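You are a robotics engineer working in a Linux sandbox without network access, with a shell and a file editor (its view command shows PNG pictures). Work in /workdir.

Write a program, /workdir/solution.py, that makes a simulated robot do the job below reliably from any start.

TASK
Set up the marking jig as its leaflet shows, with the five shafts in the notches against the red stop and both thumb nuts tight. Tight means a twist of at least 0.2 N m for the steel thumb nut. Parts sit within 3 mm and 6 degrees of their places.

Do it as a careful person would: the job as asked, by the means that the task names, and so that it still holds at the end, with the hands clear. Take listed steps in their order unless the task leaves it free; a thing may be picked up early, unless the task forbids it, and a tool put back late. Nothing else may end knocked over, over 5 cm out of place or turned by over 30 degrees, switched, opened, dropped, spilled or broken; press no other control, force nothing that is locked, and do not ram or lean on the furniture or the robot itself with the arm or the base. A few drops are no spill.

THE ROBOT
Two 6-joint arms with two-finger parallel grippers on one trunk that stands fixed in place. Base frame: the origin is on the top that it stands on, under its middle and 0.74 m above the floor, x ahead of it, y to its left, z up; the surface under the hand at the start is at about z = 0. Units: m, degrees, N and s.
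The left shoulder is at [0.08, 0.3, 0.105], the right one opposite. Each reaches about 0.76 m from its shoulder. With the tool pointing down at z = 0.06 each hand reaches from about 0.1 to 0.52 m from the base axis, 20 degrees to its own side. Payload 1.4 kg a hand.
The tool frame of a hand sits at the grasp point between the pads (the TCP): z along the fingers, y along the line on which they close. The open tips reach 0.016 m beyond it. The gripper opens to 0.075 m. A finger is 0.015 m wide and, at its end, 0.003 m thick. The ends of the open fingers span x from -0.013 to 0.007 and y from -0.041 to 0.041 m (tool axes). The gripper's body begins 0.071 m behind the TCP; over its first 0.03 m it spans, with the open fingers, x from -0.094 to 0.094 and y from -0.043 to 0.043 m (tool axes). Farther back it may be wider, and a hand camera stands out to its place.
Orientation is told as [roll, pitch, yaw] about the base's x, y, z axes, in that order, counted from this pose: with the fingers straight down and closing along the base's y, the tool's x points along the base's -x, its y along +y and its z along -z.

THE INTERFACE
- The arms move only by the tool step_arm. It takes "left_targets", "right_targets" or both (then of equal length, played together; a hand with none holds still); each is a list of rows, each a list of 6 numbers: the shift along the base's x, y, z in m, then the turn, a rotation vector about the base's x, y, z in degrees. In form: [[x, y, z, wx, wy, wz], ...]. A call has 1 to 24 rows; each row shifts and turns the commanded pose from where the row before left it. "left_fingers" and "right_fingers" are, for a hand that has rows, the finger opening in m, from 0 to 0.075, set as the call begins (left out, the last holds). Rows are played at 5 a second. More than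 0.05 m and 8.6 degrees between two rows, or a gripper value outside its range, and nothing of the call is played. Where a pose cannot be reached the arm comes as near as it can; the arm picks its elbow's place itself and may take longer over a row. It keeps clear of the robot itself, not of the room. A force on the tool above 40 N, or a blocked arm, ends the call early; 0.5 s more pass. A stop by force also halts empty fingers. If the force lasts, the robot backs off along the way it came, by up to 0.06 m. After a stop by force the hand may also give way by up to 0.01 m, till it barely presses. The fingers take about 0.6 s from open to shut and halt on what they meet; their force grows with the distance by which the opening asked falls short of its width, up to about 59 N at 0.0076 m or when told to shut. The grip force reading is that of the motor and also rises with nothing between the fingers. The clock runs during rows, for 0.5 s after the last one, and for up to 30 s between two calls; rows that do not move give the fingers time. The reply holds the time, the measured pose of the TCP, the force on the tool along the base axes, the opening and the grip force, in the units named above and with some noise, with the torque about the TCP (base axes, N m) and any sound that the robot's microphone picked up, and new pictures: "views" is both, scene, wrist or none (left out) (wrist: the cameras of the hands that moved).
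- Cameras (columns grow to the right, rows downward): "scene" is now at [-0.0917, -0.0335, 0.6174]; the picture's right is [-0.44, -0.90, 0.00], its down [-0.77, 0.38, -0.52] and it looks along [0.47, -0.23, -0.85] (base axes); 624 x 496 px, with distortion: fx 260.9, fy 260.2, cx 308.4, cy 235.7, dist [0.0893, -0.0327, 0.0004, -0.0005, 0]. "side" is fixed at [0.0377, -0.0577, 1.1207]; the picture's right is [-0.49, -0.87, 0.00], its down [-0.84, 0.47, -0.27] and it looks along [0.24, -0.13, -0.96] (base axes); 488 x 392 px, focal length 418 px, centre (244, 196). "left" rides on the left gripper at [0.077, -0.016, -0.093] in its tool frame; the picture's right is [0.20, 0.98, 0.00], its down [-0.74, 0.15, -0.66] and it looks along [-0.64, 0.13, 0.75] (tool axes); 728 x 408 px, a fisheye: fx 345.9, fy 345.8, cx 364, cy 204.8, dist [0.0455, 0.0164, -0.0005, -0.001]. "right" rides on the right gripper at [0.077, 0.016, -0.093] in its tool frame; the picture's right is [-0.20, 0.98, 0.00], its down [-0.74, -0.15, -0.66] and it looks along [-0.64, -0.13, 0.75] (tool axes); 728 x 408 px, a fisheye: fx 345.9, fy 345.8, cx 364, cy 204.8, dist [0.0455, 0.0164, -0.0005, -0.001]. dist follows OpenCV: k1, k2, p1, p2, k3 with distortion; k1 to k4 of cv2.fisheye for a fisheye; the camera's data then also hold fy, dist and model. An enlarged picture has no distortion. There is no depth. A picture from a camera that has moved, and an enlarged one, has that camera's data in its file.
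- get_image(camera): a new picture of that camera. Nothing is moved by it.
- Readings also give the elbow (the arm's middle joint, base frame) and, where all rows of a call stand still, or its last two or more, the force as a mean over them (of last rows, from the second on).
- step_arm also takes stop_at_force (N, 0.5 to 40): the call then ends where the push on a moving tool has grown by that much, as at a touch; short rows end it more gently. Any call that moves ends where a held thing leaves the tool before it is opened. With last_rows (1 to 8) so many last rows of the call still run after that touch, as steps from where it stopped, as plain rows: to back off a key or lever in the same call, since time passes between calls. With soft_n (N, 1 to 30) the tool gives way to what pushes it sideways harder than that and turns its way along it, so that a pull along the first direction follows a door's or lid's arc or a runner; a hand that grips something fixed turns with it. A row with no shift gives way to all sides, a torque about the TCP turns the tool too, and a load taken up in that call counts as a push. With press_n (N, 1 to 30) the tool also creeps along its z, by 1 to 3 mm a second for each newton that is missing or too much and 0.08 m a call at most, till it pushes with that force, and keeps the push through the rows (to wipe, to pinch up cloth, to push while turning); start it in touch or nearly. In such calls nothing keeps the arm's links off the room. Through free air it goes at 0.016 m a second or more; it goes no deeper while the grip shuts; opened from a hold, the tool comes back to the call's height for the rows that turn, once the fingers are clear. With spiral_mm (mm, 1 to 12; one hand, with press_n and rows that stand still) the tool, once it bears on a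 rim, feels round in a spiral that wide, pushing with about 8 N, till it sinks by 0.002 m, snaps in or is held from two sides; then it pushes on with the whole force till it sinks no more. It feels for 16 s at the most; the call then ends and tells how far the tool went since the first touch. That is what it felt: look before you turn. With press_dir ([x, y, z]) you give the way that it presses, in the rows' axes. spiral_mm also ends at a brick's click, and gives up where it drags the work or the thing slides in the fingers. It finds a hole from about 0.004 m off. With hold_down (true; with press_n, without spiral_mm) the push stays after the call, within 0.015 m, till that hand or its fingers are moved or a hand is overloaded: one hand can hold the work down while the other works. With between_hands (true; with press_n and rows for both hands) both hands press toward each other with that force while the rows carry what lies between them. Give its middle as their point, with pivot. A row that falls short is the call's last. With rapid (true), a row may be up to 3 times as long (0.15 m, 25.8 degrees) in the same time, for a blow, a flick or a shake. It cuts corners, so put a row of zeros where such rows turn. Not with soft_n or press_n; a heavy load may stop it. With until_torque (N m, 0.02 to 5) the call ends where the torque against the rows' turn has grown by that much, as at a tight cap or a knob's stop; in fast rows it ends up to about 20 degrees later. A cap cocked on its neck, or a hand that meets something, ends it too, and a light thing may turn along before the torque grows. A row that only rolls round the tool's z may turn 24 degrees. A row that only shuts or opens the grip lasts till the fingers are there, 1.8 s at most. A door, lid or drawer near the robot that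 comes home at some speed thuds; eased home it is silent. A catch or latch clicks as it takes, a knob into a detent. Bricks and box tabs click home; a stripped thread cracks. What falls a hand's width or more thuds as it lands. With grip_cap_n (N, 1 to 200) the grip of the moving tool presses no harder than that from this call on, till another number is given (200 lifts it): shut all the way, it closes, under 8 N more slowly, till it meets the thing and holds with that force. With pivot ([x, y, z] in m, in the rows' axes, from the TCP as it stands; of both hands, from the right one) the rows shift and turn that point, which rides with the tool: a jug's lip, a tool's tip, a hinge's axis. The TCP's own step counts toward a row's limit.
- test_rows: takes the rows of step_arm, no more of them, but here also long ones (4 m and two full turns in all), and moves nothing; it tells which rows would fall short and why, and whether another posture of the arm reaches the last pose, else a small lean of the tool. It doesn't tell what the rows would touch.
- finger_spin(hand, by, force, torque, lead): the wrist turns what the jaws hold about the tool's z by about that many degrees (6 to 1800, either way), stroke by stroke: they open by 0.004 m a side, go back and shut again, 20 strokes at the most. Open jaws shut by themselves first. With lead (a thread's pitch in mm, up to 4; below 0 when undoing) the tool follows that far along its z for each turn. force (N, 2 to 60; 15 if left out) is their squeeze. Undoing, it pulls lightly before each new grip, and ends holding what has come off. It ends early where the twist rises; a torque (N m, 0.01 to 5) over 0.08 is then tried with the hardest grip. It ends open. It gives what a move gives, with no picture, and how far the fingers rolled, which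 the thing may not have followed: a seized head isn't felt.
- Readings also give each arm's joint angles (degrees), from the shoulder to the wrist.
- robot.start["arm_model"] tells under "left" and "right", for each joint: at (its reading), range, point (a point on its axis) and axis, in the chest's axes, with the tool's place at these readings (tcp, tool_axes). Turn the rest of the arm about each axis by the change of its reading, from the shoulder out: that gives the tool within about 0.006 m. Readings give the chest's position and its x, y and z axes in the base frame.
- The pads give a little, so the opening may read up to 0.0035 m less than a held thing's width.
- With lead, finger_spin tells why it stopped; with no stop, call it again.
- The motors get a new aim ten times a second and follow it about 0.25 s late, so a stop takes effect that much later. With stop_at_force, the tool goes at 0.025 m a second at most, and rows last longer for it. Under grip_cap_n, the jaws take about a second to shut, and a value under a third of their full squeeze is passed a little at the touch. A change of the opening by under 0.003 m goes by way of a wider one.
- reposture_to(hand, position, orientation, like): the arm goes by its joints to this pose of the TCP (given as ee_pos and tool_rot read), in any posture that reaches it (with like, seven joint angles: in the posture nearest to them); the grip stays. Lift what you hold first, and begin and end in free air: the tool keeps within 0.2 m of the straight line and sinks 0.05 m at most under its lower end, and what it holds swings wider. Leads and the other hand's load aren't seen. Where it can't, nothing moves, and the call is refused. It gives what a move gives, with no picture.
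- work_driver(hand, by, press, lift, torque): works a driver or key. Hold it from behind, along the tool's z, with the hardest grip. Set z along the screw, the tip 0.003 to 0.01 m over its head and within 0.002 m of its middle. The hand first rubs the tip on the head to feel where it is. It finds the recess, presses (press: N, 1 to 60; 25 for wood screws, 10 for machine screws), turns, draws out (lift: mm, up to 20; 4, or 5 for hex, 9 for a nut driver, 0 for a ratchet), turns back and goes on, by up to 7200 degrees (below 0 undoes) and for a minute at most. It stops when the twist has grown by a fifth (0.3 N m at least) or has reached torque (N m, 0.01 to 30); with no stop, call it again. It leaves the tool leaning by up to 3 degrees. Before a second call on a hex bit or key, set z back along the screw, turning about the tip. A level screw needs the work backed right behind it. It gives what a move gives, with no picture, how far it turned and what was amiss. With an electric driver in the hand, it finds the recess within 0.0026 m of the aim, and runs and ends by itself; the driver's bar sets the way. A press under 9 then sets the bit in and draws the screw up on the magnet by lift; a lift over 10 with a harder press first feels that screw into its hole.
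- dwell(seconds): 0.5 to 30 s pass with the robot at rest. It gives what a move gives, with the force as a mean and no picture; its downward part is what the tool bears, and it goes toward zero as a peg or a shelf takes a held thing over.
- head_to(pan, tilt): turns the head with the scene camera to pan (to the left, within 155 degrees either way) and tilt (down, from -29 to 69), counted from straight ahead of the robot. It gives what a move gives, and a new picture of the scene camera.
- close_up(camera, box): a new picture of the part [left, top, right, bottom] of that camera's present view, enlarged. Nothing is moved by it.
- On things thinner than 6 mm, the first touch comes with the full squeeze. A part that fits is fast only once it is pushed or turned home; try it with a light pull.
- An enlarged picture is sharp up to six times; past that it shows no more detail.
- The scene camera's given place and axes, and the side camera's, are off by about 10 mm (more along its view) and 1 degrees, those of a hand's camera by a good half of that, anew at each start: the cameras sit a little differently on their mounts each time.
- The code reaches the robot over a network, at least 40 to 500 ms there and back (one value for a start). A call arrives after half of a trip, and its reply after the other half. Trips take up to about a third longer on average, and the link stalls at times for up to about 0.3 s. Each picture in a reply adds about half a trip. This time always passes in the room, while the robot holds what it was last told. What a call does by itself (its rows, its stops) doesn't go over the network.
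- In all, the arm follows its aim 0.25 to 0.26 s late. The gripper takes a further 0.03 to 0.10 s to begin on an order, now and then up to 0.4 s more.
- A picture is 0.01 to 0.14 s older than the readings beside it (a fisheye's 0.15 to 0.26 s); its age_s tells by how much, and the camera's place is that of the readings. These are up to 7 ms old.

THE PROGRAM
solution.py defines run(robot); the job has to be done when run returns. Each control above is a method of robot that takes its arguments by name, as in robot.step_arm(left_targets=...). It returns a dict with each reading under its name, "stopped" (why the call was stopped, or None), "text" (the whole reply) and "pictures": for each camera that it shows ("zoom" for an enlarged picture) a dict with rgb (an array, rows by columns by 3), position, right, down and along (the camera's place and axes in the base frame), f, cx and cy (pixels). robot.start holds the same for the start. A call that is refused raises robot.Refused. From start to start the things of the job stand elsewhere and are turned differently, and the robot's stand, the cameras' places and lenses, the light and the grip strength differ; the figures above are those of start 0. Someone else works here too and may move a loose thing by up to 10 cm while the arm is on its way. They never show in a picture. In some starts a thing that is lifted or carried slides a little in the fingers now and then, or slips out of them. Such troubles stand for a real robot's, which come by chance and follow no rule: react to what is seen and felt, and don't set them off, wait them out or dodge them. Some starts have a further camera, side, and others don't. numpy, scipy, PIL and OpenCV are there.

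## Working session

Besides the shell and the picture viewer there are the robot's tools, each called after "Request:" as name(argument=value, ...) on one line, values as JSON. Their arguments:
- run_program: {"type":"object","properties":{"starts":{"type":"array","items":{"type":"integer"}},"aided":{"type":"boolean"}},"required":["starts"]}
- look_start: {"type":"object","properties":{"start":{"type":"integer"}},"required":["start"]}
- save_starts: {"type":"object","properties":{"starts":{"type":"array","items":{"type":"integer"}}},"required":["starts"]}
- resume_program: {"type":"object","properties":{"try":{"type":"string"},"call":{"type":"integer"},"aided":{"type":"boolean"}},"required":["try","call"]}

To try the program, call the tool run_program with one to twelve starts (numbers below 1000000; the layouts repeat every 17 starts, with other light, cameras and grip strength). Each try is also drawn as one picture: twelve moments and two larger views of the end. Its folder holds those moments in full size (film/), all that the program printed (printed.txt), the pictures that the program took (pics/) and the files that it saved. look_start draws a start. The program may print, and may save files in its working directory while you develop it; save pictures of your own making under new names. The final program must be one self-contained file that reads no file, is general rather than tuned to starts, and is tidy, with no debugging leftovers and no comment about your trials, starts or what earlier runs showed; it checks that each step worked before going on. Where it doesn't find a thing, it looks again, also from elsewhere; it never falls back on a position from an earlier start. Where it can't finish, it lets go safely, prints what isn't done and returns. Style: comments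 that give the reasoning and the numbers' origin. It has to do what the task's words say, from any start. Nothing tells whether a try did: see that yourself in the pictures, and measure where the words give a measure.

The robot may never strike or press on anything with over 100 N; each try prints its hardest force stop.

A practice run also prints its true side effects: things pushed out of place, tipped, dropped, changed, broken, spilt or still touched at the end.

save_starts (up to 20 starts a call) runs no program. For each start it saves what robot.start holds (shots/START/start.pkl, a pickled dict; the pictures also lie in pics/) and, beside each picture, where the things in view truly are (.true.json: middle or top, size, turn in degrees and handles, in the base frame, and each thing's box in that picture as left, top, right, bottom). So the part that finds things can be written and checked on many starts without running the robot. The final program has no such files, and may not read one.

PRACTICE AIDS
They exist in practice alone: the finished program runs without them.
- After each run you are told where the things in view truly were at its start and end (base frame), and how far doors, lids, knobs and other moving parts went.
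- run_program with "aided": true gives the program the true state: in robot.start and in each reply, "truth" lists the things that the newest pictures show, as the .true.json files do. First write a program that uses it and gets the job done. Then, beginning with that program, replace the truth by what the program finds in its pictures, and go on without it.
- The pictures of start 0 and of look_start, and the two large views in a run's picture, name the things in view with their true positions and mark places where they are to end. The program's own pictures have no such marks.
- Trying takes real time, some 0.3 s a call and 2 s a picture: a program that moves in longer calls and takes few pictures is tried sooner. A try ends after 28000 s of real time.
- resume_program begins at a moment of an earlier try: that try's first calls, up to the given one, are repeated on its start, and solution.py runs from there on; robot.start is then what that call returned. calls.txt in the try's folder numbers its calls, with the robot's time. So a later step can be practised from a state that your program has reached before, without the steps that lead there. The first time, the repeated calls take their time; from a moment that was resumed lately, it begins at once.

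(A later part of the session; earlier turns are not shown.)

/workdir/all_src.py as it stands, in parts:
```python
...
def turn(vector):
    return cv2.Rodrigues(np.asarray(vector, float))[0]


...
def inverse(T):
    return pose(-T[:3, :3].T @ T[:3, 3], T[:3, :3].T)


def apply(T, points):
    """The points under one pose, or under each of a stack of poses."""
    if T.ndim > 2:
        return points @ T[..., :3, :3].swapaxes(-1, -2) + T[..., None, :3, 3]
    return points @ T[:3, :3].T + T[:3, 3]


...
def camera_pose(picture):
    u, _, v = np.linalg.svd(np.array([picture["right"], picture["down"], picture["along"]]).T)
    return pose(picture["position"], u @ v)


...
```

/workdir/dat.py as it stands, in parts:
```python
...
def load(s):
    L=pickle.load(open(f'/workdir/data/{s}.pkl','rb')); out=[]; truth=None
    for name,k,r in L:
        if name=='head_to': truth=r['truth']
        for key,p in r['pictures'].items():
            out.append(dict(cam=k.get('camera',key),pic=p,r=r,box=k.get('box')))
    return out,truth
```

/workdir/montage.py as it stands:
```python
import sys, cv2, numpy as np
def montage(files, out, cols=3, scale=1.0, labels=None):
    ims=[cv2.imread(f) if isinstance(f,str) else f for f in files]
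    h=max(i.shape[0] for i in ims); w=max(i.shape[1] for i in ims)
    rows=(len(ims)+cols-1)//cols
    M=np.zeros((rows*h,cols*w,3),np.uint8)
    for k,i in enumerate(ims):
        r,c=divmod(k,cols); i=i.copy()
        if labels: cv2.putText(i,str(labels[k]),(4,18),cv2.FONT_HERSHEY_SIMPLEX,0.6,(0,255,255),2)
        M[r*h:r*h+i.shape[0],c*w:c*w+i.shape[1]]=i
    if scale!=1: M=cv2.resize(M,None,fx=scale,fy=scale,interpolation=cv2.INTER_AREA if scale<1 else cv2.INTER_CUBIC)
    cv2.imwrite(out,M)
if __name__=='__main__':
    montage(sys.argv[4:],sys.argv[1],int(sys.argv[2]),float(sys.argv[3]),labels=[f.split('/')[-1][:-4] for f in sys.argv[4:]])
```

```bash
cd /workdir && cat src/d_belief.py src/e_view.py src/f_arm.py lib.py dat.py
```

```text
# ---------------------------------------------------------------------------
# Belief: one Kalman filter over the poses of all things and over the errors of
# the head and the arms. A picture tells where a thing is from a camera; the
# filter shares that out, so every look also calibrates the arm that took it.
# ---------------------------------------------------------------------------

class Belief:
    SIZE = 240    # room for two arms, the head and some thirty things

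    def __init__(self):
        self.P = np.zeros((self.SIZE, self.SIZE))
        self.members = []

    def enrol(self, member, doubt):
        """Gives member this covariance, and no ties to what was known before."""
        if member not in self.members:
            taken = [i for other in self.members for i in other.slots]
            member.slots = np.setdiff1d(np.arange(self.SIZE), taken)[:len(doubt)]
            self.members.append(member)
        self.P[member.slots] = self.P[:, member.slots] = 0
        self.loosen(member, doubt)

    def drop(self, member):
        self.members.remove(member)

    def loosen(self, member, doubt):
        self.P[np.ix_(member.slots, member.slots)] += doubt

    def rehang(self, body, parent, doubt):
        """From now on body rides on parent (None: the bench), give or take doubt (base axes)."""
        T, motion = body.T, body.motion(body.at)
        if parent:
            motion = motion - parent.motion(body.at)
        body.parent, body.T = parent, T
        into = carry_over(body.frame[:3, :3].T, np.zeros(3))
        change = np.eye(self.SIZE)
        change[body.slots] = into @ motion
        self.P = change @ self.P @ change.T
        self.loosen(body, into @ doubt @ into.T)

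    def between(self, body, carrier):
        """The covariance of body's pose as carrier has it."""
        link = body.motion(body.at) - carrier.motion(body.at)
        return link @ self.P @ link.T

    def learn(self, body, carrier, twist, before, after):
        """Takes in that body lies twist off, with its covariance down from before to after."""
        link = body.motion(body.at) - carrier.motion(body.at)
        gain = self.P @ link.T @ np.linalg.inv(before)
        self.P -= gain @ (before - after) @ gain.T
        self.P = (self.P + self.P.T) / 2
        change = gain @ twist
        for member in self.members:
            member.nudge(change[member.slots])


class Body:
    """A thing with a shape. It stands on the bench or rides on a parent: a hand or another body."""

    def __init__(self, kind, T, parent=None):
        self.kind, self.shape, self.parent = kind, SHAPES[kind], parent
        self.T, self.slots = T, None

    @property
    def frame(self):
        return self.parent.T if self.parent else np.eye(4)

    @property
    def T(self):
        return self.frame @ self.local

    @T.setter
    def T(self, T):
        self.local = inverse(self.frame) @ T

    @property
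    def at(self):
        return self.T[:3, 3]

    def nudge(self, change):
        self.local = twisted(self.local, change)

    def motion(self, point):
        """The twist that each of the filter's numbers gives to this body, taken at point."""
        motion = self.parent.motion(point) if self.parent else np.zeros((6, Belief.SIZE))
        motion[:, self.slots] += carry_over(self.frame[:3, :3], point - self.at)
        return motion


class Carrier:
    """What a camera rides on. Its true pose is the one read, twisted by basis @ errors."""

    def __init__(self, belief, sigmas):
        self.belief, self.errors = belief, np.zeros(len(sigmas))
        self.read, self.basis = np.eye(4), np.zeros((6, len(sigmas)))
        belief.enrol(self, np.diag(np.square(sigmas)))

    @property
    def T(self):
        return twisted(self.read, self.basis @ self.errors)

    def nudge(self, change):
        self.errors += change

    def motion(self, point):
        motion = np.zeros((6, Belief.SIZE))
        motion[:, self.slots] = carry_over(np.eye(3), point - self.T[:3, 3]) @ self.basis
        return motion

    def forget(self, share, sigmas):
        """The last errors (as many as sigmas) belong to one posture: a move loses a share of them."""
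        slots, kept = self.slots[-len(sigmas):], np.sqrt(1 - share)
        self.errors[-len(sigmas):] *= kept
        self.belief.P[slots] *= kept
        self.belief.P[:, slots] *= kept
        self.belief.P[slots, slots] += share * np.square(sigmas)


# ---------------------------------------------------------------------------
# Seeing: the edges of a shape are laid over a picture and drawn to its edges.
# ---------------------------------------------------------------------------

def camera_pose(picture):
    u, _, v = np.linalg.svd(np.array([picture["right"], picture["down"], picture["along"]]).T)
    return pose(picture["position"], u @ v)


def edge_weight(step):
    """Grain makes steps of about 1 grey level a pixel, the faintest true edges about 4."""
    step = np.maximum(step, 0)
    return step * step / (step * step + 9)


class Sighting(NamedTuple):
    T: np.ndarray         # the pose that fits best
    doubt: np.ndarray     # its covariance
    support: float        # the share of the visible edges that the picture bears out
    count: int            # of edge samples in sight
    surprise: float       # how many deviations it lies from where it was expected


class View:
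    """An enlarged picture. Its camera sits at mount on the carrier: a hand or the head."""
    TURNS = 12    # edge directions that the search tells apart

    def __init__(self, picture, carrier, mount):
        self.rgb, self.carrier, self.mount = picture["rgb"], carrier, mount
        self.f, self.centre = picture["f"], np.array([picture["cx"], picture["cy"]]) - 0.5
        self.size = np.array(self.rgb.shape[1::-1])
        smooth = cv2.GaussianBlur(self.rgb.astype(np.float32), (0, 0), 0.8)
        # Steel mirrors the bench, so it often differs in hue alone: hue counts double.
        grey = smooth.mean(2, keepdims=True)
        smooth = (2 * smooth - grey) * np.float32(110 / np.percentile(grey[::4, ::4], 70))
        self.slopes = [cv2.Scharr(smooth, -1, *way, scale=1 / 32) for way in ((1, 0), (0, 1))]
        self.maps = {}

    @property
    def T(self):
        return self.carrier.T @ self.mount

    def project(self, points):
        """Pixels and depths of base-frame points."""
        local = apply(inverse(self.T), points)
        depth = np.maximum(local[..., 2:], 1e-4)
        return local[..., :2] / depth * self.f + self.centre, depth[..., 0]

    def holds(self, pixels, rim=3):
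        return ((pixels >= rim) & (pixels <= self.size - 1 - rim)).all(-1)

    def direction(self, normals):
        angle = np.arctan2(normals[..., 1], normals[..., 0])
        return np.rint(angle / np.pi * self.TURNS).astype(int) % self.TURNS

    def edge_maps(self, reach):
        """For each direction, how strong an edge lies within about reach pixels (0 to 255)."""
        if 0 not in self.maps:
            du, dv = self.slopes
            uu, uv, vv = (np.einsum("ijk,ijk->ij", a, b) for a, b in ((du, du), (du, dv), (dv, dv)))
            self.maps[0] = []
            for angle in np.arange(self.TURNS) * np.pi / self.TURNS:
                c, s = float(np.cos(angle)), float(np.sin(angle))
                across = np.maximum(c * c * uu + 2 * c * s * uv + s * s * vv, 0)
                step = np.sqrt(across) - 1.5 * np.sqrt(np.maximum(uu + vv - across, 0))
                ahead, behind = (cv2.warpAffine(step, np.array([[1, 0, d * c], [0, 1, d * s]]),
                                                step.shape[::-1]) for d in (1, -1))
                crest = step * ((step >= ahead) & (step >= behind))
                self.maps[0].append((255 * edge_weight(crest)).astype(np.uint8))
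        if reach not in self.maps:
            disc = cv2.getStructuringElement(cv2.MORPH_ELLIPSE, (2 * reach - 1,) * 2)
            self.maps[reach] = np.array([cv2.GaussianBlur(cv2.dilate(edges, disc), (0, 0), 0.5 * reach)
                                         for edges in self.maps[0]])
        return self.maps[reach]

    def samples(self, shape, T, others, spacing=4):
        """The edge samples that nothing hides: points, pixels, normals in the picture, votes.

        The samples of one edge share its error, so however long it is, it has at most six
        votes. Else a shaft's sides would outvote its ends.
        """
        eye = self.T[:3, 3]
        points, tangents, runs = shape.outline(apply(inverse(T), eye))
        points, tangents = apply(T, points), tangents @ T[:3, :3].T
        pixels, depth = self.project(points)
        normals = unit(self.project(points + 1e-4 * tangents)[0] - pixels)[:, ::-1] * [1, -1]
        keep = np.flatnonzero(self.holds(pixels) & (depth > 0.02))
        for solid, where in [(shape, T)] + [(body.shape, body.T) for body in others]:
            sights = points[keep] - eye
            share = np.clip(sights @ (where[:3, 3] - eye) / (sights ** 2).sum(1), 0, 1)
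            near = np.linalg.norm(eye + share[:, None] * sights - where[:3, 3], axis=1) < solid.reach
            if near.any():
                into = inverse(where)
                near[near] = solid.hides(apply(into, eye), apply(into, points[keep[near]]))
                keep = keep[~near]
        # One sample to each cell and direction, so that far edges count no more than near ones.
        cell = np.c_[pixels[keep] // spacing, self.direction(normals[keep]) // 3] @ [1, 1e4, 1e8]
        keep = keep[np.sort(np.unique(cell, return_index=True)[1])]
        return points[keep], pixels[keep], normals[keep], 1 / (1 + np.bincount(runs[keep])[runs[keep]] / 6)

    def match(self, pixels, normals, reach):
        """For each sample the offset along its normal to the likeliest edge, and that edge's weight."""
        span = int(np.ceil(reach)) + 1
        offsets = np.arange(-span, span + 0.1, 0.5)
        where = (pixels[:, None] + offsets[:, None] * normals[:, None]).astype(np.float32)
        du, dv = (cv2.remap(slope, where, None, cv2.INTER_LINEAR) for slope in self.slopes)
        nu, nv = normals[:, None, :1], normals[:, None, 1:]
        step = np.linalg.norm(du * nu + dv * nv, axis=-1) - np.linalg.norm(du * nv - dv * nu, axis=-1)
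        before, here, after = step[:, :-2], step[:, 1:-1], step[:, 2:]
        crest = np.where((here >= before) & (here > after), np.maximum(here, 0), 0)
        best = np.arange(len(pixels)), (np.sqrt(crest) * np.exp(-(offsets[1:-1] / reach) ** 2)).argmax(1)
        bend = np.minimum(before[best] - 2 * here[best] + after[best], -1e-6)
        fine = np.clip(0.25 * (before[best] - after[best]) / bend, -0.25, 0.25)
        return offsets[1:-1][best[1]] + fine, edge_weight(crest[best])

    def flow(self, points, origin):
        """How the points' pixels move with a twist about origin: an array of points x 2 x 6."""
        pixels, depth = self.project(points)
        axes = self.T[:3, :3].T
        slope = (self.f * axes[:2] - (pixels - self.centre)[:, :, None] * axes[2]) / depth[:, None, None]
        return np.concatenate([slope, np.cross((points - origin)[:, None], slope)], axis=2)

    def search(self, shape, T, doubt, others, tries=12000, keep=4):
        """The few poses within three deviations of T at which edges lie best, and their reach."""
        points, pixels, normals, votes = self.samples(shape, T, others)
        some = np.searchsorted(np.cumsum(votes), (np.arange(100) + 0.5) / 100 * votes.sum())
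        flow = self.flow(points[some], T[:3, 3]) @ np.linalg.cholesky(doubt)
        # Along the main axes of the edges' motion, a grid as fine as the edge maps are wide.
        _, sizes, axes = np.linalg.svd(np.einsum("nk,nkj->nj", normals[some], flow), full_matrices=False)
        sizes = sizes / np.sqrt(len(some))
        if sizes.max() < 0.8:
            return [T], 2
        for reach in (2, 3, 4, 6, 9, 14):
            halves = (3 * sizes / reach).astype(int)
            if np.prod(2.0 * halves + 1) < 4 * tries:
                break
        grid = np.indices(2 * halves + 1).reshape(len(halves), -1).T - halves
        steps = grid * reach / np.maximum(sizes, 1e-6) @ axes
        inside = np.linalg.norm(steps, axis=1) <= 3.3
        grid, steps = grid[inside], steps[inside]
        maps, turns = self.edge_maps(reach), self.direction(normals[some])
        u, v = ((steps @ flow[:, k].T + pixels[some, k] + 0.5).astype(np.int32).clip(0, self.size[k] - 1)
                for k in (0, 1))
        score = maps[turns, v, u].mean(1) / 255 - 0.006 * (steps ** 2).sum(1)
        found = []
        while len(found) < keep and score.max() > -1:
            best = score.argmax()
            found.append(twisted(T, np.linalg.cholesky(doubt) @ steps[best]))
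            score[(np.abs(grid - grid[best]).max(1) <= 2) | (score < score[best] - 0.15)] = -1
        return found, reach

    def refine(self, shape, start, T, doubt, others, reach):
        """Draws the shape from start onto the edges, while doubt holds it toward T."""
        stiffness, found = np.linalg.inv(doubt), start
        for reach in [r for r in (14, 8, 5) if r <= 1.8 * reach] + [3, 2, 2]:
            points, pixels, normals, votes = self.samples(shape, found, others)
            if len(points) < 8:
                return Sighting(T, doubt, 0.0, len(points), 0.0)
            offset, strength = self.match(pixels, normals, reach)
            slope = np.einsum("nk,nkj->nj", normals, self.flow(points, found[:3, 3]))
            # An edge is seen to 0.3 pixels and modelled to 0.15 mm.
            variance = 0.3 ** 2 + (0.15 * MM * self.f / self.project(points)[1]) ** 2
            weight = 0.6 * strength * votes / variance
            back, change = twist_to(found, T), np.zeros(6)
            for scale in (0.6 * reach, 0.4 * reach, 0.3 * reach):
                miss = offset - slope @ change
                trust = weight / (1 + miss ** 2 / (scale ** 2 + variance)) ** 2
                H = stiffness + slope.T @ (trust[:, None] * slope)
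                change = np.linalg.solve(H, stiffness @ back + slope.T @ (trust * offset))
            found = twisted(found, change)
        off = twist_to(T, found)
        support = np.average(strength * np.exp(-((offset - slope @ change) / 1.6) ** 4), weights=votes)
        return Sighting(found, np.linalg.inv(H), float(support), len(points), np.sqrt(off @ stiffness @ off))

    def locate(self, shape, T, doubt, others, **effort):
        """The best Sighting of a shape that is expected at T with covariance doubt."""
        count = len(self.samples(shape, T, others, spacing=6)[0])
        if count < 8:
            return Sighting(T, doubt, 0.0, count, 0.0)
        starts, reach = self.search(shape, T, doubt, others, **effort)
        return max((self.refine(shape, start, T, doubt, others, reach) for start in starts),
                   key=lambda seen: seen.support - 0.004 * seen.surprise ** 2)


# ---------------------------------------------------------------------------
# The arm's links, from robot.start["arm_model"]. Both arms are alike but for the
# signs of their readings; here the joints are: swivel, shoulder, elbow, wrist
# pitch, wrist sideways and roll. All is written for stacks of postures.
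# ---------------------------------------------------------------------------

DOWN = np.diag([-1.0, 1, -1, 1])    # the tool's axes at roll, pitch, yaw = 0
SHOULDER = np.array([0.020, 0, 0.105])
UPPER_ARM, FOREARM, CRANK = 0.264, np.hypot(0.245, 0.060), np.arctan2(0.060, 0.245)
WRIST_DROP = 0.074                  # from the pitch axis to where the last two axes meet
WRIST = np.array([-0.044, 0, -0.1663])    # that point in the tool's frame: the fingers are cranked
# The joints' ranges. The elbow is kept 20 degrees from straight, where the arm loses its grip on the path.
LOWEST = np.array([-145, -70, 34, -88, -80, -118]) * DEG
HIGHEST = np.array([145, 118, 175, 88, 80, 118]) * DEG


class Arm:
    def __init__(self, side):
        self.base = np.array([0.06, 0.3 * side, 0])

    def links(self, q):
        """The poses of the six joints and of the tool."""
        q = np.moveaxis(q, -1, 0)
        joints = [pose(self.base) @ turned(2, q[0])]
        for offset, axis, angle in ((SHOULDER, 1, q[1]), (UPPER_ARM * Z, 1, q[2] - CRANK),
                                    (FOREARM * Z, 1, q[3] + CRANK - np.pi),
                                    (-WRIST_DROP * Z, 0, q[4]), (0 * Z, 2, q[5])):
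            joints.append(joints[-1] @ pose(offset) @ turned(axis, angle))
        return joints + [joints[-1] @ DOWN @ pose(-WRIST)]

    def tool(self, q):
        return self.links(q)[-1]

    def joints(self, T):
        """The posture that puts the tool at T; out of reach, the elbow comes out straight."""
        wrist = T[..., :3, :3] @ WRIST + T[..., :3, 3] - self.base
        swivel = np.arctan2(wrist[..., 1], wrist[..., 0])
        R = turned(2, -swivel) @ T @ DOWN
        pitch, roll = np.arctan2(R[..., 0, 2], R[..., 2, 2]), np.arctan2(R[..., 1, 0], R[..., 1, 1])
        out = np.hypot(wrist[..., 0], wrist[..., 1]) + WRIST_DROP * np.sin(pitch) - SHOULDER[0]
        up = wrist[..., 2] + WRIST_DROP * np.cos(pitch) - SHOULDER[2]
        cosine = (out ** 2 + up ** 2 - UPPER_ARM ** 2 - FOREARM ** 2) / (2 * UPPER_ARM * FOREARM)
        bend = np.arccos(np.clip(cosine, -1, 1))
        shoulder = np.arctan2(out, up) - np.arctan2(FOREARM * np.sin(bend), UPPER_ARM + FOREARM * np.cos(bend))
        return np.stack([swivel, shoulder, bend + CRANK, pitch - shoulder - bend - CRANK + np.pi,
                         np.arcsin(np.clip(-R[..., 1, 2], -1, 1)), roll], axis=-1)

    @staticmethod
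    def leeway(q):
        """How far the posture is from the nearest end of a range."""
        return np.minimum(q - LOWEST, HIGHEST - q).min(-1)

    def jacobian(self, q):
        *joints, tool = self.links(q)
        axes = np.array([T[:3, axis] for T, axis in zip(joints, (2, 1, 1, 1, 0, 2))])
        return np.c_[np.cross(axes, tool[:3, 3] - np.array(joints)[:, :3, 3]), axes].T
import glob
def source(upto='z'):
    return ''.join(open(f).read() for f in sorted(glob.glob('/workdir/src/*.py')) if f.split('/')[-1][0]<=upto)
_s=source()
try:
    if open('/workdir/all_src.py').read()!=_s: open('/workdir/all_src.py','w').write(_s)
except OSError: pass
exec(compile(_s,'/workdir/all_src.py','exec'))
np.set_printoptions(suppress=True,linewidth=200,precision=2)
U=np.array([1e3]*3+[180/np.pi]*3)
def read_pose(r,h): return pose(r[h+'_ee_pos'],Rotation.from_euler('xyz',r[h+'_tool_rot'],degrees=True).as_matrix())@DOWN
def draw(view,bodies,others=(),scale=1,im=None):
    im=view.rgb[:,:,::-1].copy(); im=(255*(im/255.)**0.75).astype('u1')
    im=cv2.resize(im,None,fx=scale,fy=scale,interpolation=cv2.INTER_CUBIC)
    for b in bodies:
        _,px,n,_=view.samples(b.shape,b.T,[o for o in [*bodies,*others] if o is not b])
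        if not len(px): continue
        o,w=view.match(px,n,2)
        for p,oo,ww in zip(px,o,w):
            q=(p+0.5)*scale-0.5
            cv2.circle(im,(int(round(q[0]*8)),int(round(q[1]*8))),6,(0,255,0) if abs(oo)<1.2 and ww>.4 else (0,0,255),-1,cv2.LINE_AA,3)
    return im
KIND={'jig plate':'plate','locating dowel':'dowel','brass sleeve':'sleeve','notched rail':'rail','red stop':'stop','clamp bar':'bar','steel shaft':'shaft','steel thumb nut':'nut','peg board':'board'}
def truth_body(t):
    k=KIND[t['name']]; c=np.array(t['centre'],float); R=turn(Z*t['yaw']*DEG)
    if k in('plate','board'): c[2]=0
    else: c[2]=np.mean(t['foot_top_z']) if not t['tilt'] else c[2]
    if k=='shaft': R=R@turn(X*-90*DEG)
    if k=='nut' and t['tilt']==180: R=turn(X*np.pi)
    return Body(k,pose(c,R))
import pickle,numpy as np,cv2
def load(s):
    L=pickle.load(open(f'/workdir/data/{s}.pkl','rb')); out=[]; truth=None
    for name,k,r in L:
        if name=='head_to': truth=r['truth']
        for key,p in r['pictures'].items():
            out.append(dict(cam=k.get('camera',key),pic=p,r=r,box=k.get('box')))
    return out,truth
```

```bash
cd /workdir && cat dev.py solution.py fing2.py t13.py t14.py; ls runs; python3 -c "
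import dat
o,t=dat.load(0)
for x in t[:30]: print(x)
print([ (x['cam'],x['box'],x['pic']['rgb'].shape,round(x['pic']['f'])) for x in o])
"
```

```text
import numpy as np, cv2, pickle, time
from kin import *
class D:
    def __init__(s,robot):
        s.r=robot; s.last=robot.start; s.log=[]; s.kin={h:Kin(robot.start['arm_model'][h]) for h in ('left','right')}
    def call(s,name,**k):
        r=getattr(s.r,name)(**k)
        if 'left_ee_pos' in r: s.last=r
        s.log.append((name,k,{**s.last,'pictures':r.get('pictures',{}),'text':r.get('text'),'truth':r.get('truth')}))
        return r
    def pose(s,h): return T(tool_R(s.last[h+'_tool_rot']),s.last[h+'_ee_pos'])
    def rows(s,d,w,v=0.03,wv=6,still=2):
        n=int(max(1,np.ceil(np.linalg.norm(d)/v),np.ceil(np.linalg.norm(w)/wv)))
        return [list(map(float,np.r_[d,w]/n))]*n+[[0.]*6]*still
    def rel(s,h,d,w=(0,0,0),v=0.03,wv=6,still=2,**k):
        rows=s.rows(np.array(d,float),np.array(w,float),v,wv,still)
        while rows:
            r=s.call('step_arm',**{h+'_targets':rows[:24]},**k); rows=rows[24:]
            if r['stopped']: print('STOP',r['stopped']); break
        return r
    def go(s,h,p,rpy,**k):
        M=s.pose(h); R=tool_R(rpy) if np.ndim(rpy)==1 else rpy
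        return s.rel(h,np.array(p)-M[:3,3],np.degrees(Rot.from_matrix(R@M[:3,:3].T).as_rotvec()),**k)
    def show(s,h,tag=''):
        l=s.last; print(tag,l['clock'],l[h+'_ee_pos'],l[h+'_tool_rot'],'F',l[h+'_ft_force'],l[h+'_ft_torque'],'w',l[h+'_grip_width'],l[h+'_finger_force'],l[h+'_joint angles'])
    def dump(s): pickle.dump(s.log,open('log.pkl','wb'))
def qof(d,h): return np.radians(d.last[h+'_joint angles'])[J]
def jrows(k,q0,q1,v=0.045,wv=8):
    n=2
    while True:
        Ms=[k.fk(q0+(q1-q0)*t) for t in np.linspace(0,1,n+1)]
        rows=[np.r_[b[:3,3]-a[:3,3],np.degrees(Rot.from_matrix(b[:3,:3]@a[:3,:3].T).as_rotvec())] for a,b in zip(Ms,Ms[1:])]
        if max(max(np.linalg.norm(r[:3])/v,np.linalg.norm(r[3:])/wv) for r in rows)<=1: return [list(map(float,r)) for r in rows]
        n+=1
def jmove(d,goals,**kw):
    rows={h:jrows(d.kin[h],qof(d,h),np.radians(q)) for h,q in goals.items()}
    n=max(map(len,rows.values()))+1
    rows={h:r+[[0.]*6]*(n-len(r)) for h,r in rows.items()}
    for i in range(0,n,24):
        r=d.call('step_arm',**{h+'_targets':x[i:i+24] for h,x in rows.items()},**kw)
        if r['stopped']: print('STOP',r['stopped']); break
    return r
import sys; sys.path.insert(0,'/workdir')
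from dev import *
def run(robot):
    d=D(robot); h='right'; k=d.kin[h]; rng=np.random.default_rng(0); out=[]
    st={'q':qof(d,h)}
    def row(a,b):
        a,b=k.fk(a),k.fk(b); return [float(v) for v in np.r_[b[:3,3]-a[:3,3],np.degrees(Rot.from_matrix(b[:3,:3]@a[:3,:3].T).as_rotvec())]]
    def play(qs,tag):
        rows=[row(a,b) for a,b in zip([st['q']]+qs,qs)]; st['q']=qs[-1]
        r=d.call('step_arm',right_targets=rows); out.append((tag,np.degrees(qs[-1]),np.degrees(qof(d,h)),d.pose(h),k.fk(qs[-1]),r['right_ft_force'],r['clock']))
    for G in (T(DOWN,[0.33,-0.2,0.11]),):
        q0=k.ik(G)[0]; play([st['q']+(q0-st['q'])*t for t in np.linspace(.1,1,10)],'go')
        for s in [1]*7+[-1]*14+[1]*7: play([st['q']+np.radians(0.15*s)],'step')
        for i in range(8):
            q=q0+np.radians(rng.normal(0,0.7,6)); play([q,q],'plain')
        for i in range(8):
            q=q0+np.radians(rng.normal(0,0.7,6)); play([q+np.radians(a) for a in (1,1,-.7,-.7,.45,.45,-.3,-.3,.15,.15,0)],'dither')
        for i in range(6):
            q=q0+np.radians(rng.normal(0,0.7,6)); play([q+np.radians(a) for a in (1.2,-1,.8,-.6,.4,-.2,0)],'fast')
        for i in range(3): play([st['q']]*3,'wait')
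    pickle.dump(out,open('out.pkl','wb'))
from fing import *
G0=np.array([2.5,16, -8,15, -19,-4, -50,-38,  2.5, 3,8,-10, 4,23,-48],float)
def verts(g):
    return np.array([[g[6],0,g[7]],[g[4],0,g[5]],[g[2],0,g[3]],[g[0],0,g[1]],[g[0],g[8],g[1]],g[9:12],g[12:15]])*MM
NS=[14,10,5,2,12,14]
SEG=np.concatenate([[i]*n for i,n in enumerate(NS)]); FR=np.concatenate([np.linspace(.15,.85,n) for n in NS])
def model(g,w,sg):
    v=verts(g); p=v[SEG]+FR[:,None]*(v[SEG+1]-v[SEG]); t=v[SEG+1]-v[SEG]
    P=[];Tn=[]
    for f in (-1,1):
        k=np.ones(len(p),bool) if not(f==sg and w<0.05) else SEG>2
        P.append((p*[1,f,1]+Y*f*w/2)[k]);Tn.append((t*[1,f,1])[k])
    return np.vstack(P),unit(np.vstack(Tn))
def proj(v,M,x,p):
    v.mount=twisted(M,x); return v.project(p)[0]
def normals(v,M,x,p,t):
    px=proj(v,M,x,p); return px,unit(proj(v,M,x,p+1e-4*t)-px)[:,::-1]*[1,-1]
g=G0.copy(); Xs={}
line=np.arange(-14,14.1,1.5)*MM; S=np.array(list(itertools.product(line,line,line)))
for key,L in H.items():
    sg=1 if key[1]=='right' else -1; sc=0
    for v,w,M in L[:2]:
        p,t=model(g,w,sg); px,n=normals(v,M,np.zeros(6),p,t); maps=v.edge_maps(4)
        mv=np.clip(np.rint(v.project(p-S[:,None])[0]).astype(int),0,727); sc=sc+maps[v.direction(n),mv[...,1],mv[...,0]].mean(1); v.maps={}
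    Xs[key]=np.r_[S[sc.argmax()],0,0,0]
keys=list(H); SG=np.r_[[4*MM]*3,[.6*DEG]*3]
for reach in (8,6,4,3,2,2):
    obs=[]
    for key in keys:
        sg=1 if key[1]=='right' else -1; o=[]
        for v,w,M in H[key]:
            p,t=model(g,w,sg); px,n=normals(v,M,Xs[key],p,t); off,wt=v.match(px,n,reach); o.append((px+off[:,None]*n,n,wt*v.holds(px)))
        obs.append(o)
    def res1(key,o,g,x):
        sg=1 if key[1]=='right' else -1
        return np.concatenate([((proj(v,M,x,model(g,w,sg)[0])-f)*n).sum(1) for (v,w,M),(f,n,wt) in zip(H[key],o)])
    for it in range(3):
        N=15+6*len(keys); A=np.zeros((N,N)); b=np.zeros(N); rs=[]
        A[:15,:15]=np.eye(15)/5**2; b[:15]=(G0-g)/5**2
        for i,(key,o) in enumerate(zip(keys,obs)):
            x=Xs[key]; r=res1(key,o,g,x); wt=np.concatenate([a[2] for a in o])/(1+(r/(.35*reach))**2)**2/1.5**2
            Jm=np.array([(res1(key,o,g+1e-3*e,x)-r)/1e-3 for e in np.eye(15)]+[(res1(key,o,g,x+1e-6*e)-r)/1e-6 for e in np.eye(6)]).T
            ix=np.r_[:15,15+6*i:21+6*i]; A[np.ix_(ix,ix)]+=Jm.T@(wt[:,None]*Jm); b[ix]-=Jm.T@(wt*r)
            A[ix[15:],ix[15:]]+=1/SG**2; b[ix[15:]]-=x/SG**2; rs.append(np.median(abs(r)))
        d=np.linalg.solve(A,b); g+=d[:15]
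        for i,key in enumerate(keys): Xs[key]=Xs[key]+d[15+6*i:21+6*i]
    print(reach,g,np.median(rs),np.max(rs))
a=np.array([Xs[k] for k in keys])*[1e3,1e3,1e3,57.3,57.3,57.3]
print(verts(g)*1e3); print(a[::2].mean(0),a[1::2].mean(0),a.std(0),abs(a).max(0)); print(np.linalg.norm(a[:,:3],axis=1))
pickle.dump((g,Xs),open('fing.pkl','wb'))
from montage import montage
ims=[]
for key in keys[::6][:6]:
    v,w,M=H[key][0]; px=proj(v,M,Xs[key],model(g,w,-1)[0]); im=cv2.resize(np.clip(255*(v.rgb[:,:,::-1]/150.)**0.7,0,255).astype('u1'),None,fx=2,fy=2)
    for q in px: cv2.circle(im,tuple(int(2*c+1) for c in q),2,(0,0,255),-1)
    ims.append(im[500:1150,100:1300])
montage(ims,'v/a.png',2,0.7)
import sys,dat
from lib import *
from montage import montage
ims=[]
for s in map(int,sys.argv[1:]):
    V,t=dat.load(s); B=Belief(); head=Carrier(B,[1]*6); head.read=camera_pose(V[0]['pic'])
    views=[View(v['pic'],head,inverse(head.read)@camera_pose(v['pic'])) for v in V[1:9]]
    xs=np.arange(.64,-.06,-.001); ys=np.arange(.55,-.8,-.001)
    P=np.stack([*np.meshgrid(xs,ys,indexing='ij'),np.full((len(xs),len(ys)),.012)],-1)
    out=np.zeros((*P.shape[:2],3),'f4'); best=np.zeros(P.shape[:2])
    for v in views:
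        px=v.project(P)[0].astype('f4'); d=np.minimum(px,v.size-1-px).min(-1); m=d>best
        out[m]=cv2.remap(cv2.GaussianBlur(v.rgb.astype('f4'),(0,0),.8),px,None,1)[m]; best[m]=d[m]
    L=np.log(out+4); ch=np.stack([L[...,0]-L[...,1],L[...,2]-L[...,1],L[...,1]],-1)
    b=np.median(ch[100:550,350:1100].reshape(-1,3),0)
    def at(n,dz=0):
        x=[x for x in t if x['name']==n][0]; i,j=int((.64-x['centre'][0])*1e3),int((.55-x['centre'][1])*1e3); w=ch[i-22:i+22,j-22:j+22].reshape(-1,3)-b
        d=np.linalg.norm(w[:,:2],axis=1); return np.median(w[d>np.percentile(d,88)],0)
    print(s,b,'plate',at('jig plate'),'stop',at('red stop'),'bar',at('clamp bar'),'rail',at('notched rail'),'shaft',at('steel shaft'))
    d=np.linalg.norm((ch-b)[...,:2],axis=-1)/np.linalg.norm(b[:2])
    ims+=[(255*(out[...,::-1]/255)**.8).astype('u1'),cv2.applyColorMap(np.clip(d*200,0,255).astype('u1'),cv2.COLORMAP_JET)]
montage(ims[:8],'v/a.png',2,0.7)
import sys,dat
from lib import *
from scipy.optimize import least_squares
from montage import montage
ims=[]
for s in (3,9,14,8,5,12):
    V,t=dat.load(s); p=V[0]['pic']; rgb=p['rgb']; C=camera_pose(p)
    big=cv2.resize(rgb,None,fx=3,fy=3,interpolation=cv2.INTER_CUBIC)
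    ims.append(big[0:600,450:1500,::-1].copy())
montage(ims,'v/a.png',2,0.9)
002_start1
003_start0
004_start0
004_start18
004_start2
004_start3
005_start0
005_start1
005_start10
005_start11
005_start2
005_start3
005_start4
005_start5
005_start6
005_start7
005_start8
005_start9
006_start12
006_start13
006_start14
006_start15
006_start16
007_start0
007_start7
{'name': 'jig plate', 'centre': [0.31, -0.259, 0.033], 'size': [0.244, 0.134, 0.066], 'yaw': 85.0, 'tilt': 0, 'foot_top_z': [0.0, 0.066]}
{'name': 'locating dowel', 'centre': [0.392, 0.063, 0.021], 'size': [0.008, 0.008, 0.034], 'yaw': -90.0, 'tilt': 0, 'foot_top_z': [0.004, 0.038]}
{'name': 'brass sleeve', 'centre': [0.2, -0.19, 0.016], 'size': [0.018, 0.018, 0.031], 'yaw': -47.0, 'tilt': 0, 'foot_top_z': [0.0, 0.031]}
{'name': 'notched rail', 'centre': [0.176, -0.466, 0.011], 'size': [0.18, 0.016, 0.022], 'yaw': -101.0, 'tilt': 0, 'foot_top_z': [0.0, 0.022]}
{'name': 'locating dowel', 'centre': [0.448, 0.063, 0.021], 'size': [0.008, 0.008, 0.034], 'yaw': -90.0, 'tilt': 0, 'foot_top_z': [0.004, 0.038]}
{'name': 'brass sleeve', 'centre': [0.423, -0.124, 0.016], 'size': [0.018, 0.018, 0.031], 'yaw': 50.0, 'tilt': 0, 'foot_top_z': [0.0, 0.031]}
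{'name': 'notched rail', 'centre': [0.325, -0.51, 0.011], 'size': [0.18, 0.016, 0.022], 'yaw': -111.0, 'tilt': 0, 'foot_top_z': [0.0, 0.022]}
{'name': 'red stop', 'centre': [0.402, -0.536, 0.014], 'size': [0.16, 0.015, 0.028], 'yaw': -83.0, 'tilt': 0, 'foot_top_z': [0.0, 0.028]}
{'name': 'clamp bar', 'centre': [0.422, -0.271, 0.006], 'size': [0.232, 0.02, 0.012], 'yaw': -88.0, 'tilt': 0, 'foot_top_z': [0.0, 0.012]}
{'name': 'steel shaft', 'centre': [0.369, 0.157, 0.006], 'size': [0.012, 0.1, 0.012], 'yaw': 67.0, 'tilt': 0, 'foot_top_z': [0.0, 0.012]}
{'name': 'steel shaft', 'centre': [0.286, 0.032, 0.02], 'size': [0.012, 0.1, 0.012], 'yaw': -94.0, 'tilt': 0, 'foot_top_z': [0.014, 0.026]}
{'name': 'steel shaft', 'centre': [0.136, 0.019, 0.006], 'size': [0.012, 0.1, 0.012], 'yaw': -18.0, 'tilt': 0, 'foot_top_z': [0.0, 0.012]}
{'name': 'steel shaft', 'centre': [0.282, -0.032, 0.02], 'size': [0.012, 0.1, 0.012], 'yaw': -94.0, 'tilt': 0, 'foot_top_z': [0.014, 0.026]}
{'name': 'steel shaft', 'centre': [0.153, -0.124, 0.006], 'size': [0.012, 0.1, 0.012], 'yaw': 58.0, 'tilt': 0, 'foot_top_z': [0.0, 0.012]}
{'name': 'steel thumb nut', 'centre': [0.368, -0.097, 0.01], 'size': [0.026, 0.026, 0.019], 'yaw': 133.0, 'tilt': 0, 'foot_top_z': [0.0, 0.019]}
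{'name': 'steel thumb nut', 'centre': [0.451, -0.009, 0.024], 'size': [0.026, 0.026, 0.019], 'yaw': 157.0, 'tilt': 0, 'foot_top_z': [0.014, 0.033]}
[('scene', None, (496, 624, 3), 261), ('scene', [432, 227, 624, 365], (497, 624, 3), 912), ('scene', [412, 150, 573, 240], (497, 624, 3), 1088), ('scene', [329, 227, 503, 364], (497, 624, 3), 961), ('scene', [326, 152, 460, 240], (497, 624, 3), 1248), ('scene', [202, 227, 365, 362], (497, 624, 3), 975), ('scene', [225, 153, 352, 240], (497, 624, 3), 1290), ('scene', [60, 228, 250, 366], (497, 624, 3), 909), ('scene', [115, 151, 259, 241], (497, 624, 3), 1184), ('left', [114, 0, 614, 408], (728, 728, 3), 379), ('left', [114, 0, 614, 408], (728, 728, 3), 379), ('left', [114, 0, 614, 408], (728, 728, 3), 379), ('left', [114, 0, 614, 408], (728, 728, 3), 379), ('left', [114, 0, 614, 408], (728, 728, 3), 379), ('left', [114, 0, 614, 408], (728, 728, 3), 379), ('left', [114, 0, 614, 408], (728, 728, 3), 379), ('left', [164, 0, 564, 400], (728, 728, 3), 507), ('left', [164, 0, 564, 400], (728, 728, 3), 507), ('left', [164, 0, 564, 400], (728, 728, 3), 507), ('left', [164, 0, 564, 400], (728, 728, 3), 507), ('left', [114, 0, 614, 408], (728, 728, 3), 379), ('left', [114, 0, 614, 408], (728, 728, 3), 379), ('left', [114, 0, 614, 408], (728, 728, 3), 379), ('right', [114, 0, 614, 408], (728, 728, 3), 379), ('right', [114, 0, 614, 408], (728, 728, 3), 379), ('right', [114, 0, 614, 408], (728, 728, 3), 379), ('right', [114, 0, 614, 408], (728, 728, 3), 379), ('right', [114, 0, 614, 408], (728, 728, 3), 379), ('right', [114, 0, 614, 408], (728, 728, 3), 379), ('right', [114, 0, 614, 408], (728, 728, 3), 379), ('right', [114, 0, 614, 408], (728, 728, 3), 379), ('right', [164, 0, 564, 400], (728, 728, 3), 507), ('right', [164, 0, 564, 400],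 (728, 728, 3), 507), ('right', [164, 0, 564, 400], (728, 728, 3), 507), ('right', [164, 0, 564, 400], (728, 728, 3), 507), ('right', [164, 0, 564, 400], (728, 728, 3), 507), ('right', [164, 0, 564, 400], (728, 728, 3), 507), ('right', [164, 0, 564, 400], (728, 728, 3), 507), ('right', [164, 0, 564, 400], (728, 728, 3), 507), ('right', [164, 0, 564, 400], (728, 728, 3), 507), ('right', [164, 0, 564, 400], (728, 728, 3), 507), ('right', [114, 0, 614, 408], (728, 728, 3), 379), ('right', [114, 0, 614, 408], (728, 728, 3), 379), ('right', [114, 0, 614, 408], (728, 728, 3), 379)]
```

View /workdir/start0/pics/000_scene.png

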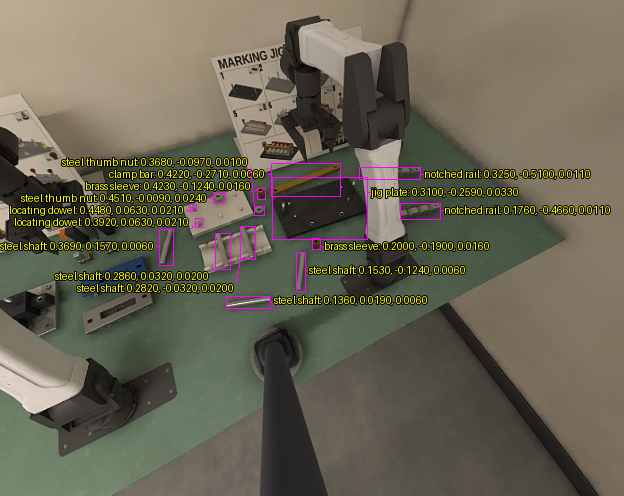

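```bash
cd /workdir && cat > t15.py <<'E'
import dat
from lib import *
from scipy.optimize import least_squares
picks={3:([(164,138),(597,145),(562,458),(217,453)],(0,0)),9:([(1003,2),(1560,8),(1524,409),(1076,408)],(945,0)),14:([(348,698),(776,694),(707,1002),(364,1003)],(0,540)),12:([(1037,1160),(1514,1166),(1486,1509),(1104,1508)],(945,1080))}
for s,(c,o) in picks.items():
    V,t=dat.load(s); p=V[0]['pic']; C=camera_pose(p)
    px=((np.array(c,float)-o)/0.9+[450,0]+.5)/3
    K=np.array([[p['f'],0,p['cx']],[0,p.get('fy',p['f']),p['cy']],[0,0,1]])
    n=cv2.undistortPoints(px[:,None],K,np.array(p['dist'])).reshape(-1,2)
    def corners(x):
        W,H,lean,X0,Y0,yaw=x
        loc=np.array([[H*np.sin(lean),W/2,H*np.cos(lean)],[H*np.sin(lean),-W/2,H*np.cos(lean)],[0,-W/2,0],[0,W/2,0]])
        return loc@turn(Z*yaw).T+[X0,Y0,0]
    def res(x):
        q=apply(inverse(C),corners(x)); return ((q[:,:2]/q[:,2:]-n)*260).ravel()
    r=least_squares(res,[.4,.3,.3,.55,-.2,0]); print(s,r.x*[1e3,1e3,57.3,1e3,1e3,57.3],r.fun)
E
OMP_NUM_THREADS=1 python3 t15.py; OMP_NUM_THREADS=1 python3 t13.py 5 9 3 14 > /dev/null
```

```text
3 [418.81 300.78  29.58 523.75  46.91  -0.81] [ 0.16  0.24  0.28 -0.23 -0.34 -0.07 -0.2   0.07]
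9 [416.22 298.47  31.03 514.49  67.07  -0.  ] [ 0.06  0.25  0.12 -0.25 -0.15  0.1  -0.07 -0.1 ]
14 [ 412.3   294.6    30.42  510.04 -129.27   -0.19] [ 0.11  0.05  0.03 -0.05 -0.03 -0.04 -0.13  0.04]
12 [423.64 301.62  30.34 537.51  85.15  -0.05] [ 0.02  0.25  0.06 -0.25 -0.07  0.17 -0.03 -0.17]
```

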